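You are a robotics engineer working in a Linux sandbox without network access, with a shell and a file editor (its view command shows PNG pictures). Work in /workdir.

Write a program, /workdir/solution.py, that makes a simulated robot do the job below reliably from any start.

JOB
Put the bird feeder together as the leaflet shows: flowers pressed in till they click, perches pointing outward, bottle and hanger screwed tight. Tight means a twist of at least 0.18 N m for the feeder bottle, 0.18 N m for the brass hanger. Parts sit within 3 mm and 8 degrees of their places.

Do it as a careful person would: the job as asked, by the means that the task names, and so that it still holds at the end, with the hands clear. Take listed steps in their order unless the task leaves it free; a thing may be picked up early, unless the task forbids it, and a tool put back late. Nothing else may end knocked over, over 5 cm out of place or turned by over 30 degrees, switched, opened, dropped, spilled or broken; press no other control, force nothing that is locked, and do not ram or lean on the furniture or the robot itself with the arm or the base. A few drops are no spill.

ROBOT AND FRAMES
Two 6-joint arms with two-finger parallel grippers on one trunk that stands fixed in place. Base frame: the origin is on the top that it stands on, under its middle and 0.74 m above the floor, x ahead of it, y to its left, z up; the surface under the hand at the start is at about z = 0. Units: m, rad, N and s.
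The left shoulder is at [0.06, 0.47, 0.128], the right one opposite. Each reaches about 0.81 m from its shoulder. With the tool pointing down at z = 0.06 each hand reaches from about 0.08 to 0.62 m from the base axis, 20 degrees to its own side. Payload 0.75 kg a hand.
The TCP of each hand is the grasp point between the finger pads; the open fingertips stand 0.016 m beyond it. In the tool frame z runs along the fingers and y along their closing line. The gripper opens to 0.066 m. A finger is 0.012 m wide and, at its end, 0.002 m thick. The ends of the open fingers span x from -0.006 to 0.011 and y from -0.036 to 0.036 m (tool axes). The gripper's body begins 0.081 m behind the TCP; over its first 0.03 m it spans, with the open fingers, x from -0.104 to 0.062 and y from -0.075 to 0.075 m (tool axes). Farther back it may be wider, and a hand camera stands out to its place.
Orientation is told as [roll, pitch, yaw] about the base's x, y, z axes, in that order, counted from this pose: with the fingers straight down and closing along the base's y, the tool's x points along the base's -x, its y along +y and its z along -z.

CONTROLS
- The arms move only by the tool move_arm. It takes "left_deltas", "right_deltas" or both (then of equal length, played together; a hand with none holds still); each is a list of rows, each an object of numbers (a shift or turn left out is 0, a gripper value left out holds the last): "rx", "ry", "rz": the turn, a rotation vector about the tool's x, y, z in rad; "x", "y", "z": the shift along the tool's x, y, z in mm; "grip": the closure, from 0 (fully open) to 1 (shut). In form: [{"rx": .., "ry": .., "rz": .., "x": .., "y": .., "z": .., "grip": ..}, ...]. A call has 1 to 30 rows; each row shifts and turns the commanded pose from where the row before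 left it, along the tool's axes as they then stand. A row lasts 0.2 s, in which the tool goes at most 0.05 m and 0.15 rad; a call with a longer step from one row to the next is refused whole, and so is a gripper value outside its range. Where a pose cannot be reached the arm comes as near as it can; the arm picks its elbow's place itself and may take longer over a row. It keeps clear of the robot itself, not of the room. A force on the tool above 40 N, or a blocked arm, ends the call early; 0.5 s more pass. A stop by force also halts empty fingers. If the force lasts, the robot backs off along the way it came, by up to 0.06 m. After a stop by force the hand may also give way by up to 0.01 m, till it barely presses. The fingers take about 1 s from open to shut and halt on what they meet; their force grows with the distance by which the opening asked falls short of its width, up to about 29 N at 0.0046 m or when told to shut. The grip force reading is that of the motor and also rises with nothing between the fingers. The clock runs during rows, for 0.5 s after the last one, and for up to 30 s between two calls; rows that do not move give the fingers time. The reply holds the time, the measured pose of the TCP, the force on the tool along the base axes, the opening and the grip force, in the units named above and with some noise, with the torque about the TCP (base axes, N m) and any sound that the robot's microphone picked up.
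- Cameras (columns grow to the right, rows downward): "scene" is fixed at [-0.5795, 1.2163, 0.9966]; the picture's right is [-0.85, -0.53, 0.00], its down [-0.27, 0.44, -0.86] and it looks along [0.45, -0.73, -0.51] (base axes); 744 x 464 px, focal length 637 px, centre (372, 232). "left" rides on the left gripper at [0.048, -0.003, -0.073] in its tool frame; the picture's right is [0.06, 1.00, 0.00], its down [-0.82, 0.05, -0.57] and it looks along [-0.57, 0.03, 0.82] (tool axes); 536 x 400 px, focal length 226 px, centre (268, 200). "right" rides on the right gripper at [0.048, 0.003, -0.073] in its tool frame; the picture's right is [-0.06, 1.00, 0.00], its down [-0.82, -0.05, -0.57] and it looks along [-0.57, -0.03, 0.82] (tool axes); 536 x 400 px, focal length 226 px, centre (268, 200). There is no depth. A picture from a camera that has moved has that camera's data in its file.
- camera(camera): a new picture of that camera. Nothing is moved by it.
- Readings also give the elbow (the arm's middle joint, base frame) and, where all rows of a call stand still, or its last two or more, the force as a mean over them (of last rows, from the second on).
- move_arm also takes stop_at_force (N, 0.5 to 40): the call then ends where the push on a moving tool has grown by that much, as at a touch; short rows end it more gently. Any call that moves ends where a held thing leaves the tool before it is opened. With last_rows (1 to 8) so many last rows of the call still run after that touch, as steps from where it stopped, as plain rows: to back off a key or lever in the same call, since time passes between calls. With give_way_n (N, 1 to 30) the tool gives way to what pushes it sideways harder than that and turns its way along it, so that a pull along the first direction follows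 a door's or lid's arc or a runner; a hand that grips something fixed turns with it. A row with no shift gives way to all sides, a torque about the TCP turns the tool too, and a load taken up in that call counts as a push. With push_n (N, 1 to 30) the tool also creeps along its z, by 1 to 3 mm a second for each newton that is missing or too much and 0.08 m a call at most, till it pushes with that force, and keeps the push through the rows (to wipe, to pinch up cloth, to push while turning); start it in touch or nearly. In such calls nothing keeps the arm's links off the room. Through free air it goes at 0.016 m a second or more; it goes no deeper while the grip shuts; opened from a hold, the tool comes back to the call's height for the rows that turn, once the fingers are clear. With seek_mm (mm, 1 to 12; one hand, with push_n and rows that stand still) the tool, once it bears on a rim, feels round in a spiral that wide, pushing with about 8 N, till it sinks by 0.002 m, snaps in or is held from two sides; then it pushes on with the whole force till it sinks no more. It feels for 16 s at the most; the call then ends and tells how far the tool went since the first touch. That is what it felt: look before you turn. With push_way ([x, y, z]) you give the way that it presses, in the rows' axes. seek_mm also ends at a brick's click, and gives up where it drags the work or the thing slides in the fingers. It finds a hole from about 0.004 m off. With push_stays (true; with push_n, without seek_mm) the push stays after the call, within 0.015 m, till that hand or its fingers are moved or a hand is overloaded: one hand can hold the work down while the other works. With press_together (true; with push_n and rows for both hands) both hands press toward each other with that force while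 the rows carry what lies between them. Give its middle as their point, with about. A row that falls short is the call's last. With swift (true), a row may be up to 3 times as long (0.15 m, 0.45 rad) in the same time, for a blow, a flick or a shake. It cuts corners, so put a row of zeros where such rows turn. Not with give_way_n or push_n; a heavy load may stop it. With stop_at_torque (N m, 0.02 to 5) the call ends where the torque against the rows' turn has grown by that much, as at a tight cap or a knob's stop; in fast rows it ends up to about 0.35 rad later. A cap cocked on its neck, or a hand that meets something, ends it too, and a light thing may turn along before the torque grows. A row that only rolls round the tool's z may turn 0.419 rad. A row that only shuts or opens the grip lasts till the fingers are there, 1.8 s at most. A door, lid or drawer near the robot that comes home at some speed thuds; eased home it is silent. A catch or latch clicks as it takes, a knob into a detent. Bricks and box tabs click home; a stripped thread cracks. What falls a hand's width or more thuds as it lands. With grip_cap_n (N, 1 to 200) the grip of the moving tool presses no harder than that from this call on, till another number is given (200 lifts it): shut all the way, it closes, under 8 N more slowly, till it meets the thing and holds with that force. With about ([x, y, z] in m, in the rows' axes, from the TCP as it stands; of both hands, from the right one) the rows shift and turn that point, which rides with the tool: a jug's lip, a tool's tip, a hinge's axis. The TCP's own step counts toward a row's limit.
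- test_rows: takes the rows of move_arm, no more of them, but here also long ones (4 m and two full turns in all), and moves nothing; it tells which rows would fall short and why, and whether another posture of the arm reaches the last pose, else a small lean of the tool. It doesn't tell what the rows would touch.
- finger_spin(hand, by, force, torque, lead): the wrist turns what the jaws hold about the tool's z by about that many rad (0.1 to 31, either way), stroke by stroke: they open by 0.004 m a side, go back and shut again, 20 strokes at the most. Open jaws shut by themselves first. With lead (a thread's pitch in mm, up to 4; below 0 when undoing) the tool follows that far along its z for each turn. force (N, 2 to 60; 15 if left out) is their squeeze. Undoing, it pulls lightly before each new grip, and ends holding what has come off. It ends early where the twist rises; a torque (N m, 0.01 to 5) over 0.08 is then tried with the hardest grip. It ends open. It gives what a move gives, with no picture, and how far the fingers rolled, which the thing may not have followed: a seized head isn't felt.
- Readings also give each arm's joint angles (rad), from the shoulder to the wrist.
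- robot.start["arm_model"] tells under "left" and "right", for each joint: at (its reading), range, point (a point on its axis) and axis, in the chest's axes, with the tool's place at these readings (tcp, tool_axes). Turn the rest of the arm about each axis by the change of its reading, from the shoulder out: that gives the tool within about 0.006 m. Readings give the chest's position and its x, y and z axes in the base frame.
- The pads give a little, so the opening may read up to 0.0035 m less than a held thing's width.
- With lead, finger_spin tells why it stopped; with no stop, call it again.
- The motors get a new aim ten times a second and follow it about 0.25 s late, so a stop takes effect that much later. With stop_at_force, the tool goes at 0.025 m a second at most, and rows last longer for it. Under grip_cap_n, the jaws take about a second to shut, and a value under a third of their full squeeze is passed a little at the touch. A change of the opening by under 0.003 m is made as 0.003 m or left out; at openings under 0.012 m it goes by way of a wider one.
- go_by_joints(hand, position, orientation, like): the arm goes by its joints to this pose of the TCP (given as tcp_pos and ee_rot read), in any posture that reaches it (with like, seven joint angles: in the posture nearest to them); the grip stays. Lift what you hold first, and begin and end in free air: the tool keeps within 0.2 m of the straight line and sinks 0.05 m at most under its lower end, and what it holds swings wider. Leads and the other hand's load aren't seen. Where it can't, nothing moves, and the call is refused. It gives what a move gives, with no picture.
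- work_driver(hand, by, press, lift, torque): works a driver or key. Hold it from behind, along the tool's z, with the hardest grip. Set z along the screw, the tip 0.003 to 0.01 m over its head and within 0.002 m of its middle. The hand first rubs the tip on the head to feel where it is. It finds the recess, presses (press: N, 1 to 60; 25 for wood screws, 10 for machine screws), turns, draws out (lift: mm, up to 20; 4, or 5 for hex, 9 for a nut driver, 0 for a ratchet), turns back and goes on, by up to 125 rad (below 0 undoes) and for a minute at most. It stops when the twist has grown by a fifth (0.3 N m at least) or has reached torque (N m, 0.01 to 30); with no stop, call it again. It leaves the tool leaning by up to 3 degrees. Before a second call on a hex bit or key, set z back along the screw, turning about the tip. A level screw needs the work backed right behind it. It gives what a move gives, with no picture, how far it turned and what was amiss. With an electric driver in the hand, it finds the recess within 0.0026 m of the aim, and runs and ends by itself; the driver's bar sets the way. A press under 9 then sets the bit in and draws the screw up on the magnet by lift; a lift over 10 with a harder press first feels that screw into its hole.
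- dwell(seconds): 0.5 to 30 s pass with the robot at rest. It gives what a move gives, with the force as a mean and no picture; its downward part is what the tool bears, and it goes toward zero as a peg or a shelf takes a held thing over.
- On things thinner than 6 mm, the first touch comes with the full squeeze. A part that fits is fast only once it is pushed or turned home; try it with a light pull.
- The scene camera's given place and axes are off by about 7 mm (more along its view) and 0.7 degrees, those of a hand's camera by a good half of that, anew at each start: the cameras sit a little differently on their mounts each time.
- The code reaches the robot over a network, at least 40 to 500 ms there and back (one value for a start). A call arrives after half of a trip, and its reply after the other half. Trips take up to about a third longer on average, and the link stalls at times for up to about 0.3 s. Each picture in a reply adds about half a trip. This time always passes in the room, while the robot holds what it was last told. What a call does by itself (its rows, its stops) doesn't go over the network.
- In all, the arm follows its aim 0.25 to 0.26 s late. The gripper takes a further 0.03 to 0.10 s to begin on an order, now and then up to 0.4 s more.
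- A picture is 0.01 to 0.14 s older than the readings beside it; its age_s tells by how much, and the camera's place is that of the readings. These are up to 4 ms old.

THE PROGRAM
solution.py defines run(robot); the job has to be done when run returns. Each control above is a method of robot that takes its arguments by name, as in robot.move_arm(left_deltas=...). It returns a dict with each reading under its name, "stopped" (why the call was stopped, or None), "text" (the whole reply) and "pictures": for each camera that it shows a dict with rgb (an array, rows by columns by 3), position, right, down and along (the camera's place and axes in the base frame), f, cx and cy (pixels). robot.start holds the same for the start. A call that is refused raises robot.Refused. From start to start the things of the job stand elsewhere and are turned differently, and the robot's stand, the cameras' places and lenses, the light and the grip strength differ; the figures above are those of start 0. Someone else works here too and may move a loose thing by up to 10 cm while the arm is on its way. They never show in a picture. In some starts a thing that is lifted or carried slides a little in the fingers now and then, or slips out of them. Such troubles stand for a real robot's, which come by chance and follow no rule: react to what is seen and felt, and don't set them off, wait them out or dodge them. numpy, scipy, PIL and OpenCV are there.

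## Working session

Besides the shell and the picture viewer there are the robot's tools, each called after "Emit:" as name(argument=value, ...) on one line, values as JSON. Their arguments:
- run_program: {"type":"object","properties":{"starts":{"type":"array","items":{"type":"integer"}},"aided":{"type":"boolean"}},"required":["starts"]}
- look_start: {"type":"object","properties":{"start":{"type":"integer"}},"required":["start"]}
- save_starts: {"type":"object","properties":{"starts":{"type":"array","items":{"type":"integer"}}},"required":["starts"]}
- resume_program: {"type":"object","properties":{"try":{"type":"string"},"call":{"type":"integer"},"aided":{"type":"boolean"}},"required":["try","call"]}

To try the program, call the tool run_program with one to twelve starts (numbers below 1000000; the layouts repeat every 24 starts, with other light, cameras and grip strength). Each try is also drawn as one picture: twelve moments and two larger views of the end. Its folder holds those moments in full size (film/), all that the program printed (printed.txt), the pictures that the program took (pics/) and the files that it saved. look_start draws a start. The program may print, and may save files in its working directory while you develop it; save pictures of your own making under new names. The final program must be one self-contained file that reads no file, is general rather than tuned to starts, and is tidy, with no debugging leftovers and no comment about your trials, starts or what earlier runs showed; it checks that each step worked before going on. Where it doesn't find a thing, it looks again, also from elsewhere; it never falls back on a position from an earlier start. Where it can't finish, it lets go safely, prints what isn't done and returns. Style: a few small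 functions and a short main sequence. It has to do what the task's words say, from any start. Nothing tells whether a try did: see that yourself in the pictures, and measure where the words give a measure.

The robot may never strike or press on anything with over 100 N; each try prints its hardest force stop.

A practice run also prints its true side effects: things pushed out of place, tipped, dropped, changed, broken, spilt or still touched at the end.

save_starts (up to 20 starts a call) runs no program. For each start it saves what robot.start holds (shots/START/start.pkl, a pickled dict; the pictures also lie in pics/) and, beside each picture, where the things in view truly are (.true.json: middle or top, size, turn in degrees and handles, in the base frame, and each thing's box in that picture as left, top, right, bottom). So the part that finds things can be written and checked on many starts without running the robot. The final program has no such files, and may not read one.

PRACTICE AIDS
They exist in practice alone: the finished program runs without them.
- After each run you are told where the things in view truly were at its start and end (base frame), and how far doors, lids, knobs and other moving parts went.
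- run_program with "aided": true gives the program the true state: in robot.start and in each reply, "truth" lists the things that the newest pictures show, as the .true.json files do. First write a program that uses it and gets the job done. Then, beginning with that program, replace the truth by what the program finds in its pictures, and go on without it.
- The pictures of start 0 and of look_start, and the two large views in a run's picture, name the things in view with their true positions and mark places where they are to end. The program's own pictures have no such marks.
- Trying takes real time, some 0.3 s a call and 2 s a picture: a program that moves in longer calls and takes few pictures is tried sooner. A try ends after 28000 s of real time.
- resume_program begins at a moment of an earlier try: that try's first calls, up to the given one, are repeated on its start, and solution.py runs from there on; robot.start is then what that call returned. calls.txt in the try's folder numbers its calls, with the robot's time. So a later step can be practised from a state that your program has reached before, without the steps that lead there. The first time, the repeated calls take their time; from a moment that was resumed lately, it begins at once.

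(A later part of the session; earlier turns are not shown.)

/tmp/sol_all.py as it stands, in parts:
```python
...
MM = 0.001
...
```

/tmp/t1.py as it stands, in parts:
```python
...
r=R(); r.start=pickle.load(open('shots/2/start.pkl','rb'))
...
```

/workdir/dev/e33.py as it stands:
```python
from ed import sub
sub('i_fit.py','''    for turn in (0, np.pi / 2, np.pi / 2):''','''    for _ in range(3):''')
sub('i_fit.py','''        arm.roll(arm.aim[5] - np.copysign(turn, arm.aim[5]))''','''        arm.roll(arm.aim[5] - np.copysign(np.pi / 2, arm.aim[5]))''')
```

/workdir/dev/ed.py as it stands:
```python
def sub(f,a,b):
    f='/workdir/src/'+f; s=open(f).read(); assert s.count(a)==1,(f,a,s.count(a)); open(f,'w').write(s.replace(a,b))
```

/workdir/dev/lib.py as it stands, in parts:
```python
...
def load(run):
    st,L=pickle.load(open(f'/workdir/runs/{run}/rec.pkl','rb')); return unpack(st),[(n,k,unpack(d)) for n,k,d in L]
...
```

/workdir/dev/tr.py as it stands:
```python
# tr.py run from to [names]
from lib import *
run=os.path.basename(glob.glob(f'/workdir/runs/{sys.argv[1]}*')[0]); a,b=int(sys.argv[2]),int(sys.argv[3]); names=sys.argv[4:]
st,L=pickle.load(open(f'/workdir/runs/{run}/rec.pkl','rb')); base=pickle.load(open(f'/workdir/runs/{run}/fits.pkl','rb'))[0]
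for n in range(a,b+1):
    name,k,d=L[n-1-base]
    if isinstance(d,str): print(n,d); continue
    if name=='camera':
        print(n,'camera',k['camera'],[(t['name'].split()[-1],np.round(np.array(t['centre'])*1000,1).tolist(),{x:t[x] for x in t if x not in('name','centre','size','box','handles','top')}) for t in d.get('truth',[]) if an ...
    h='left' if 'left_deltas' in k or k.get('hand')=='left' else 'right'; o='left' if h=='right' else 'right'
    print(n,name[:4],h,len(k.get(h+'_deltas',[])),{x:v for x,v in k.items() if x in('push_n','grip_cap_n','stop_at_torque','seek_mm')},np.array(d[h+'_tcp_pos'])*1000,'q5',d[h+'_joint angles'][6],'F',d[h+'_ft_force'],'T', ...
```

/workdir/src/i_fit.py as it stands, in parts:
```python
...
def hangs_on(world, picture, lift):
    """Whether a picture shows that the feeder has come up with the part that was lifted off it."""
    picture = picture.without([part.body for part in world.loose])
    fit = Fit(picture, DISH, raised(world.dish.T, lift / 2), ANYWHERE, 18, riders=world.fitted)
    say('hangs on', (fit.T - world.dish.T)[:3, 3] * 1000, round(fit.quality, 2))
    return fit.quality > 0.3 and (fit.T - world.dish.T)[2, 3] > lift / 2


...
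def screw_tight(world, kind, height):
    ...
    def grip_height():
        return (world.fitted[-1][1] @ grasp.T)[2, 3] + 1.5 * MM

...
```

```bash
cd /workdir/dev; cat > t53.py <<'EOF'
from t1 import *
st,R=pickle.load(open('/workdir/runs/033_start133/rec.pkl','rb'))
def still(r): return not any(v for k,v in r.items())
import collections
seen=set()
for i,(n,k,d) in enumerate(R):
    if n=='move_arm':
        rows=k.get('left_deltas') or k.get('right_deltas'); m=0
        while m<len(rows) and still(rows[-1-m]): m+=1
        if m not in seen and m<4: seen.add(m); print(i,m,d['text'][:900],'\n')
# the idle arm's torque noise against the number of still rows
G=collections.defaultdict(list); last={}
for i,(n,k,d) in enumerate(R):
    if n=='move_arm':
        o='left' if 'right_deltas' in k else 'right'
        rows=k.get('left_deltas') or k.get('right_deltas'); m=0
        while m<len(rows) and still(rows[-1-m]): m+=1
        t=np.r_[d[o+'_torque'],d[o+'_ft_force']]
        if last.get('o')==o and last['m']==min(m,2): G[min(m,2)].append(t-last['t'])
        last=dict(o=o,m=min(m,2),t=t)
for m in G: print(m,len(G[m]),np.std(G[m],0)/2**.5)
EOF
python t53.py; for s in 133 120 136; do grep -E "^#[0-9]+ dish" ../runs/033_start$s/out.txt | tail -5; done; grep -E "^#43[2-9]" ../runs/033_start133/out.txt | cut -c1-140
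```

```text
2 1 t: 6.5
left_tcp_pos: [0.0614, 0.2501, 0.3113]
left_ee_rot: [-0.002, 0.0, 0.004]
left_ft_force: [1.0, -1.5, -0.2]
left_torque: [-0.01, -0.12, 0.04]
left_opening: 0.066
left_grasp_force: 0.2
left_joint angles: [1.564, -0.421, 0.0, 1.705, 0.0, 1.855, 1.567]
left_elbow: [0.06, 0.5381, 0.4257]
right_tcp_pos: [0.3, -0.4706, 0.301]
right_ee_rot: [0.0, -0.005, -0.005]
right_ft_force: [8.1, 0.7, 7.3]
right_torque: [-0.09, 0.37, -0.09]
right_opening: 0.066
right_grasp_force: 0.0
right_joint angles: [-0.002, -0.368, 0.0, 1.698, 0.0, 1.808, 0.002]
right_elbow: [0.008, -0.4699, 0.4291]
left joints allow a turn about the tool's z of: [4.538, -1.396]
chest position: [0.0001, -0.0, 0.128]
chest axes: [[1.0, 0.0, 0.0], [0.0, 1.0, 0.0], [0.0, 0.0, 1.0]] 

38 0 t: 78.1
left_tcp_pos: [0.393, 0.3456, 0.2865]
left_ee_rot: [0.061, -0.154, -1.27]
left_ft_force: [13.4, -4.0, 6.2]
left_torque: [-0.21, -0.31, -0.02]
left_opening: 0.066
left_grasp_force: 0.1
left_joint angles: [0.305, -0.091, 0.0, 1.491, 0.091, 1.604, -0.951]
left_elbow: [0.0911, 0.46, 0.4322]
right_tcp_pos: [0.2967, -0.4771, 0.3015]
right_ee_rot: [-0.065, 0.014, 0.012]
right_ft_force: [0.5, -0.1, 0.4]
right_torque: [0.02, -0.03, -0.03]
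right_opening: 0.066
right_grasp_force: 0.0
right_joint angles: [0.023, -0.367, 0.0, 1.698, -0.066, 1.826, -0.005]
right_elbow: [0.0082, -0.4712, 0.4288]
left joints allow a turn about the tool's z of: [2.094, -4.014]
chest position: [0.0001, -0.0, 0.128]
chest axes: [[1.0, 0.0, 0.0], [0.0, 1.0, 0.0], [0.0, 0.0, 1.0]] 

83 2 t: 218.9
left_tcp_pos: [0.3023, 0.4693, 0.3022]
left_ee_rot: [0.009, -0.017, -0.038]
left_ft_force: [0.6, -0.7, 0.1]
left_mean force: [1.34, 0.05, 0.3]
left_torque: [0.02, -0.06, -0.03]
left_opening: 0.066
left_grasp_force: 0.0
left_joint angles: [0.01, -0.367, 0.0, 1.693, -0.009, 1.799, -0.031]
left_elbow: [0.0078, 0.4712, 0.4291]
right_tcp_pos: [0.2733, -0.0287, 0.0833]
right_ee_rot: [-0.063, 0.276, 1.054]
right_ft_force: [0.2, 0.9, -1.6]
right_mean force: [0.24, 0.53, -1.01]
right_torque: [-0.05, -0.1, 0.03]
right_opening: 0.066
right_grasp_force: 0.1
right_joint angles: [1.136, 0.745, 0.0, 0.937, -0.04, 1.74, 0.072]
right_elbow: [0.164, -0.246, 0.308]
right joints allow a turn about the tool's z of: [2.967, -3.142]
chest position: [0.0001, -0.0, 0.128]
chest axes: [[1.0, 0.0, 0.0], [0.0, 1.0, 0.0], [0.0, 0.0, 1.0]] 

1 209 [0.019 0.022 0.019 0.551 0.469 0.567]
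0 76 [0.019 0.02  0.021 0.49  0.487 0.502]
#330 dish [ 0.25  0.01 -0.07] [-0.02 -0.02  0.04] 0.71 328
#355 dish [-0.83 -0.09  0.1 ] [-0.    0.07 -0.32] 0.62 270
#381 dish [ 0.06 -0.11 -0.  ] [-0.03  0.02 -0.04] 0.62 279
#404 dish [-0.1  -0.24 -0.13] [-0.    0.02  0.04] 0.63 282
#429 dish [-0.25  0.24  0.23] [-0.04  0.   -0.03] 0.62 283
#364 dish [-0.18  0.11 -0.17] [0.03 0.04 0.04] 0.75 318
#389 dish [ 0.3   0.09 -0.13] [-0.05 -0.07 -0.08] 0.67 277
#413 dish [0.32 0.52 0.58] [ 0.03 -0.01  0.02] 0.67 291
#436 dish [ 6.27  0.41 -0.46] [ 0.1   0.03 -0.02] 0.65 272
#460 dish [ 0.42 -0.04  0.18] [-0.07  0.03 -0.21] 0.66 285
#360 dish [-0.05  0.27  0.07] [ 0.01 -0.    0.06] 0.69 300
#384 dish [-0.52 -0.6   0.1 ] [-0.02  0.02  0.18] 0.61 270
#407 dish [ 0.44  0.26 -0.07] [-0.    0.02 -0.01] 0.6 259
#430 dish [-0.28  0.15  0.11] [ 0.03  0.01 -0.1 ] 0.59 265
#455 dish [ 0.33  0.03 -0.15] [ 0.   -0.03 -0.08] 0.6 269
#432 regripped [256.86 -38.1  201.11] q5 -2.214 F [4.9, 13.5, 7.3] twist -0.015 open 0.0243 23.1 brace [0.2, 0.1, -0.3]
#434 stroke [257.05 -38.99 200.79] q5 -1.939 F [-1.8, -1.8, 16.6] twist 0.113 open 0.0243 23.1 brace [-0.2, -0.2, 0.2]
#435 stroke [257.16 -38.88 199.91] q5 -1.65 F [1.5, 3.3, 17.9] twist 0.168 open 0.0246 22.9 brace [-0.3, 0.4, 0.0]
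#436 stroke [258.26 -40.08 197.53] q5 -1.346 F [-1.1, -6.1, 11.9] twist 0.159 open 0.024 23.3 brace [0.1, 0.5, -0.1]
#437 stroke [256.76 -39.17 196.67] q5 -1.057 F [1.9, 6.2, 14.1] twist 0.173 open 0.0228 23.0 brace [-0.8, -0.3, 0.1]
#438 stroke [256.26 -38.77 196.49] q5 -1.038 F [-1.9, -4.8, 12.0] twist 0.421 open 0.0228 23.2 brace [0.1, 0.6, 0.6]
```

```bash
cd /workdir/dev; python - <<'EOF'
from ed import sub
sub('i_fit.py','[2, 3] > lift / 2','[2, 3] > lift / 4')
sub('i_fit.py','grasp.T)[2, 3] + 1.5 * MM','grasp.T)[2, 3] + 2.5 * MM    # the fingers creep down')
EOF
cd ..; grep -h "SETBACK\|STOP\|REFUSED" runs/032_*/out.txt runs/031_*/out.txt | sed 's/^#[0-9]* //' | cut -c1-90 | sed 's/[0-9.]\+/N/g' | sort | uniq -c | sort -rn; grep -E "^#3(1[5-9]|2[0-9]|3[0-9]) " runs/032_start141/out.txt | cut -c1-220; echo; grep -B6 -A8 "no way to move" runs/032_start132/out.txt | cut -c1-200; echo; grep -B3 -A3 "SETBACK the perch" runs/032_start133/out.txt | cut -c1-200
```

```text
      6 SETBACK there is no way to move the perch
      4 SETBACK the thread of the hanger does not take
      3 STOP move_arm stopped in row N (left hand): the force on the tool passed its limit at N N
      3 SETBACK there is no way to move the hanger
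      2 STOP move_arm stopped in row N (right hand): the held thing left the tool; the commanded p
      2 STOP move_arm stopped in row N (right hand): the force on the tool passed its limit at N 
      2 SETBACK the right arm is blocked on its way
      2 SETBACK the perch was not gripped as meant
      2 SETBACK the dish is not where it was
      2 SETBACK the bottle is not where it was
      1 STOP move_arm stopped in row N (right hand): the force on the tool passed its limit at N
      1 STOP move_arm stopped in row N (left hand): the held thing left the tool; the commanded po
      1 SETBACK the moat is not where it was
      1 SETBACK the left arm is blocked on its way
      1 SETBACK the hanger slipped out of the fingers
      1 SETBACK the hand cannot be centred on the hanger
      1 SETBACK the flower is not where it was
      1 SETBACK the bottle slipped out of the fingers
      1 REFUSED go_by_joints it found no way there; nothing moved
#319 lower [ 0.64 -0.35  0.58] [8.0, 18.5, 12.4] 0
#321 held perch [ 0.24 -0.08 -0.09] [ 0.01 -0.19 -0.12] q 0.68 59 59 open 0.0148
#321 over [-0.35 -0.13  1.01] [ 0.18 -0.04 -0.14]
#324 in place perch [ 0.41 -0.15 -0.92] [ 0.47  1.42 -0.49] 0.72 84 colour 0.73 dish 0.74
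#324 CHECKPOINT perch3 324
#327 STOP move_arm stopped in row 3 (right hand): the force on the tool passed its limit at 40 N (the readings are from after the stop); the commanded pose is now the measured one
#329 STOP move_arm stopped in row 3 (right hand): the force on the tool passed its limit at 40 N (the readings are from after the stop); the commanded pose is now the measured one
#336 plan perch [ 82.7  -81.59   7.76] 25 right tilts 20 19 None [  80.4  -140.      1.49]

#346 lower [ 0.21 -0.02  0.81] [2.3, -4.3, 7.0] 0
#348 held perch [ 0.08  0.09 -0.02] [-0.01 -0.08  0.29] q 0.69 63 63 open 0.0148
#348 over [0.32 0.32 0.2 ] [ 0.48  0.01 -0.84]
#351 in place perch [ 0.09  0.48 -0.76] [-0.11  2.4  -0.22] 0.68 86 colour 0.71 dish 0.68
#351 CHECKPOINT perch3 351
#373 dragged perch [ 134.55 -327.81   45.9 ] [0.06 0.02 0.  ] right
#373 SETBACK there is no way to move the perch
#386 plan perch [ 145.36 -328.21   14.73] 89 right tilts 39 59 None [ 115.   -219.6     1.49]
#394 pick perch right miss [-1.82 -0.03 -2.57] q 0.49 open 0.0147 32.6
#394 close 0 0
#398 held perch [ 4.35  0.37 -5.07] [ -0.15 -11.77  -0.84] q 0.72 51 121 open 0.0147
#400 put [1.97 0.69 0.8 ] [-1.6, 0.9, 2.2]
#407 plan perch [ 113.89 -198.31    7.92] 26 left tilts 41 15 0 [211.21  97.77  11.23]
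#417 pick perch left miss [-0.52 -0.34 -0.04] q 0.8 open 0.0148 32.7
#417 close 0 0

#425 plan perch [ 237.12 -472.12    8.61] 26 right tilts 41 15 0 [ 219.06 -113.27   10.73]
#430    TEXT move_arm right hand out of reach, approached as far as the arm can: row 4 (row 4: the arm would meet the robot's body; short by 0.004 m and 0.0 rad)
#430 pick perch right miss [ 0.89  1.93 -6.18] q 0.75 open 0.0279 0.1
#431 SETBACK the perch was not gripped as meant
#439 plan perch [ 236.77 -472.66    8.  ] 26 right tilts 41 15 0 [ 218.53 -112.96   10.94]
#445    TEXT move_arm right hand out of reach, approached as far as the arm can: row 4 (row 4: the arm would meet the robot's body; short by 0.004 m and 0.0 rad)
#445 pick perch right miss [ 0.98  1.4  -5.01] q 0.71 open 0.0279 0.1
#446 SETBACK the perch was not gripped as meant
#454 plan perch [ 236.14 -472.48    7.43] 26 right tilts 19 19 None [ 340.   -480.4     1.49]
#461 pick perch right miss [-0.98  0.28 -0.47] q 0.73 open 0.015 22.9
#461 close 0 0
```

```bash
cd /workdir/dev; python tr.py 032_start141 324 333 | cut -c1-260; grep -n "force on the tool" ../runs/03[12]_*/out.txt | cut -c1-150; grep -c "meet the robot" ../runs/03[123]_*/out.txt | grep -v ":0"; grep -B12 "no way to move the perch" ../runs/031_*/out.txt | grep -E "dragged|plan perch" | cut -c1-200
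```

```text
324 camera right []
325 move left 2 {'grip_cap_n': 200} [299.5 474.6 299.4] q5 -0.016 F [-2.2, 1.6, -2.0] T [-0.1, -0.19, -0.02] op 0.0661 | [280.7  57.4  87.7] [2.3, 5.6, 0.3] 0.0
326 go_b right 0 {} [280.7  57.2 100.1] q5 0.194 F [-13.6, -33.2, -6.7] T [0.36, -0.02, 0.04] op 0.027 | [299.5 474.5 299.4] [-2.0, 0.7, -2.6] -0.03
327 move right 23 {} [300.7  36.  107.3] q5 0.187 F [-15.4, -31.5, -6.0] T [-0.03, -0.05, -0.03] op 0.027 | [299.6 474.5 299.5] [-2.0, -0.4, -3.4] -0.03
328 go_b right 0 {} [299.2  32.9 135. ] q5 0.187 F [-15.5, -30.4, -8.8] T [0.28, -0.22, -0.03] op 0.027 | [299.6 474.5 299.5] [-2.8, 0.0, -3.5] -0.06
329 move right 23 {} [325.1   5.3 149.7] q5 0.178 F [-17.9, -31.7, -10.4] T [0.32, -0.22, 0.01] op 0.027 | [299.7 474.5 299.6] [-2.0, 0.6, -2.3] -0.03
330 go_b right 0 {} [321.9  -0.7 178.2] q5 0.178 F [-9.4, -17.0, -11.6] T [0.29, -0.14, 0.07] op 0.027 | [299.7 474.5 299.6] [-2.1, 0.7, -3.9] -0.04
331 move right 20 {} [ 303.9 -466.2  302.8] q5 0.08 F [6.4, 1.2, 5.2] T [0.0, 0.09, 0.0] op 0.027 | [299.7 474.5 299.8] [-1.9, 1.2, -2.8] 0.01
332 go_b left 0 {} [299.3 474.4 310.2] q5 -0.016 F [-9.9, 0.1, -11.6] T [-0.07, -0.45, -0.08] op 0.0661 | [ 303.8 -466.3  302.7] [6.2, 0.9, 6.0] 0.03
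333 move left 25 {} [119.5 -41.8  89.5] q5 -0.154 F [-3.5, 12.7, -4.0] T [-0.38, -0.13, 0.19] op 0.0661 | [ 303.4 -466.5  302.5] [4.9, -0.6, 1.0] 0.04
../runs/031_start125/out.txt:78:#283 STOP move_arm stopped in row 7 (left hand): the force on the tool passed its limit at 40 N (the readings are from
../runs/031_start125/out.txt:79:#285 STOP move_arm stopped in row 3 (left hand): the force on the tool passed its limit at 40 N (the readings are from
../runs/031_start125/out.txt:80:#287 STOP move_arm stopped in row 3 (left hand): the force on the tool passed its limit at 40 N (the readings are from
../runs/032_start136/out.txt:216:#652 STOP move_arm stopped in row 29 (right hand): the force on the tool passed its limit at 48 N (the readings are f
../runs/032_start141/out.txt:91:#327 STOP move_arm stopped in row 3 (right hand): the force on the tool passed its limit at 40 N (the readings are fro
../runs/032_start141/out.txt:92:#329 STOP move_arm stopped in row 3 (right hand): the force on the tool passed its limit at 40 N (the readings are fro
../runs/031_start125/out.txt:6
../runs/032_start133/out.txt:2
../runs/031_start125/out.txt-#491 dragged perch [ 141.12 -448.31  186.4 ] [0.06 0.   0.  ] right
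../runs/031_start125/out.txt-#639 dragged perch [ 149.17 -481.04  186.4 ] [0.06 0.   0.  ] right
../runs/031_start125/out.txt-#756 dragged perch [ 151.06 -480.57  186.4 ] [0.06 0.   0.  ] right
../runs/031_start125/out.txt-#862 dragged perch [ 146.57 -480.25  186.4 ] [0.06 0.   0.  ] right
../runs/031_start125/out.txt-#967 dragged perch [ 145.08 -450.69  186.4 ] [0.06 0.   0.  ] right
```

```bash
cd /workdir; ./mk.sh; cp -r src src_v10; sed -n '/^def hangs_on/,/^def over_axis/p' src/i_fit.py; cd dev; timeout 500 python plantest.py 0 13 2>&1 | tail -30 | cut -c1-160
```

```text
def hangs_on(world, picture, lift):
    """Whether a picture shows that the feeder has come up with the part that was lifted off it."""
    picture = picture.without([part.body for part in world.loose])
    fit = Fit(picture, DISH, raised(world.dish.T, lift / 2), ANYWHERE, 18, riders=world.fitted)
    say('hangs on', (fit.T - world.dish.T)[:3, 3] * 1000, round(fit.quality, 2))
    return fit.quality > 0.3 and (fit.T - world.dish.T)[2, 3] > lift / 4


def start_thread(world, arm, seat, aside=0.0):
    """Set the held part on its thread and give it a first turn about its own axis."""
    kind = arm.held.part.kind
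    seat = raised(seat, -STARTED[kind])
    seat = seat @ turned(Z, arm.inverse(world.dish.T @ seat @ inv(arm.held.T))[0][5] + STROKE)
    for nth, near in enumerate([*NEAR_BY, *NEAR_BY[:2]]):
        line_up(world, arm, seat @ near, 0.015, aside)
        if tilt(arm.tool) < 172 * DEG:
            break
        lower(world, arm, seat)
        arm.bear(8)
        part, start, before = arm.tool @ arm.held.T, arm.aim, arm.tool[2, 3]
        st(arm, 'borne')
        say('borne height', (part - world.dish.T @ seat)[2, 3] * 1000)
        if nth < 4 and (part - world.dish.T @ seat)[2, 3] > STARTED[kind] + PITCH[kind] + 0.7 * MM:
            arm.glide(raised(arm.tool, 0.012), 0.003)       # on the thread's tip it might keel over
            continue
        turns = turned(Z, -np.linspace(0, STROKE - arm.aim[5], 41)[1:])
        aims = start + arm.inverse(part @ turns @ inv(arm.held.T))[0] - arm.q
        arm.play(aims)
        st(arm, 'first turn')
        sunk, twist = before - arm.tool[2, 3], arm.twist
        down = height_over(world, arm, seat) < 0.008 or sunk > 0.6 * PITCH[kind]
        upright = arm.held.seen and tilt(arm.held.part.T) < 12 * DEG
        led = 0.6 * PITCH[kind] < sunk < PITCH[kind] + 2 * MM
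        if twist > 0.2 or not (led or (down and upright)):
            arm.play([*aims[::-1], start])
            arm.glide(raised(arm.tool, 0.012), 0.003)
            if not hangs_on(world, see_held(arm), 0.012):
                if upright:
                    continue
                break
            arm.play([*np.linspace(arm.aim, start, 7)[1:], *aims])
        arm.bear(0)
        return
    raise Setback(f"the thread of the {kind.name} does not take")


def over_axis(world, arm, height):
  perch [ 145. -170.] t26 right tilt 26 -> 0 3 [160. -50.  11.] t0 cpu 0.1
  perch [ 280. -468.] t26 right tilt 26 -> 0 0 [270. -80.  11.] t0 cpu 0.1
  perch [  69. -258.] t26 right tilt 26 -> 0 3 [160. -50.  11.] t0 cpu 0.1
  perch [ 494. -350.] t26 right tilt 26 -> 0 0 [270. -80.  11.] t0 cpu 0.1
  seal [376. 234.] t1 left tilt 1 -> 0 0 [230. -10.  25.] t0 cpu 0.1
  bottle [409. 362.] t89 left tilt 29 -> 60 None [415. 355.   0.] t0 cpu 2.6
  bottle [415. 355.] t0 left tilt 0 -> 0 0 [230. -10.  40.] t0 cpu 0.1
  moat [400. 118.] t1 left tilt 14 -> 15 0 [230. -10. 159.] t0 cpu 0.1
  hanger [ 488. -236.] t107 right tilt 32 -> 47 None [ 495. -239.    6.] t28 cpu 3.9
  hanger [ 490. -230.] t0 right tilt 0 -> 0 0 [230. -10. 184.] t0 cpu 0.1
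== 13 [ 0.333 -0.093  0.025] [ 0.26 -0.04  0.  ] []
  dish [333. -93.] t0 right tilt 15 -> 15 2 [260. -40.   0.] t0 cpu 0.1
  flower [ 499. -163.] t0 right tilt 15 -> 15 3 [303. -65.  26.] t0 cpu 0.3
  flower [217. 139.] t0 left tilt 15 -> 15 0 [285.   3.  26.] t0 cpu 0.3
  flower [266. 195.] t180 left tilt 45 -> 50 None [261. 196.  13.] t85 cpu 4.3
  flower [250. 190.] t0 left tilt 15 -> 15 0 [285.   3.  26.] t0 cpu 0.3
  flower [117. 291.] t0 left tilt 15 -> 15 1 [217. -15.  26.] t0 cpu 0.3
  perch [ 154. -135.] t26 right tilt 26 -> 0 1 [190.   0.  11.] t0 cpu 0.1
  perch [ 164. -332.] t27 right tilt 18 -> 19 None [ 117. -255.    1.] t26 cpu 2.4
  perch [ 100. -245.] t26 right tilt 26 -> 0 1 [190.   0.  11.] t0 cpu 0.1
  perch [ 205. -470.] t26 right tilt 34 -> 34 None [ 235. -450.    1.] t26 cpu 2.4
  perch [ 235. -470.] t26 right tilt 41 -> 15 3 [330. -80.  11.] t0 cpu 0.1
  perch [ 533. -293.] t26 right tilt 19 -> 19 None [ 500. -273.    1.] t26 cpu 2.4
  perch [ 490. -290.] t26 right tilt 26 -> 0 3 [330. -80.  11.] t0 cpu 0.1
  seal [374. 321.] t1 left tilt 1 -> 0 0 [260. -40.  25.] t0 cpu 0.1
  bottle [553. 191.] t89 left tilt 29 -> 60 None [ 430. -110.    0.] t0 cpu 2.5
  bottle [ 430. -110.] t0 right tilt 0 -> 0 0 [260. -40.  40.] t0 cpu 0.1
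  moat [110.  74.] t1 right tilt 16 -> 15 0 [260. -40. 159.] t0 cpu 0.1
  hanger [ 408. -460.] t108 right tilt 43 -> 37 None [ 420. -461.    6.] t28 cpu 3.8
  hanger [ 415. -470.] t0 right tilt 0 -> 0 4 [260. -40. 184.] t0 cpu 0.1
```

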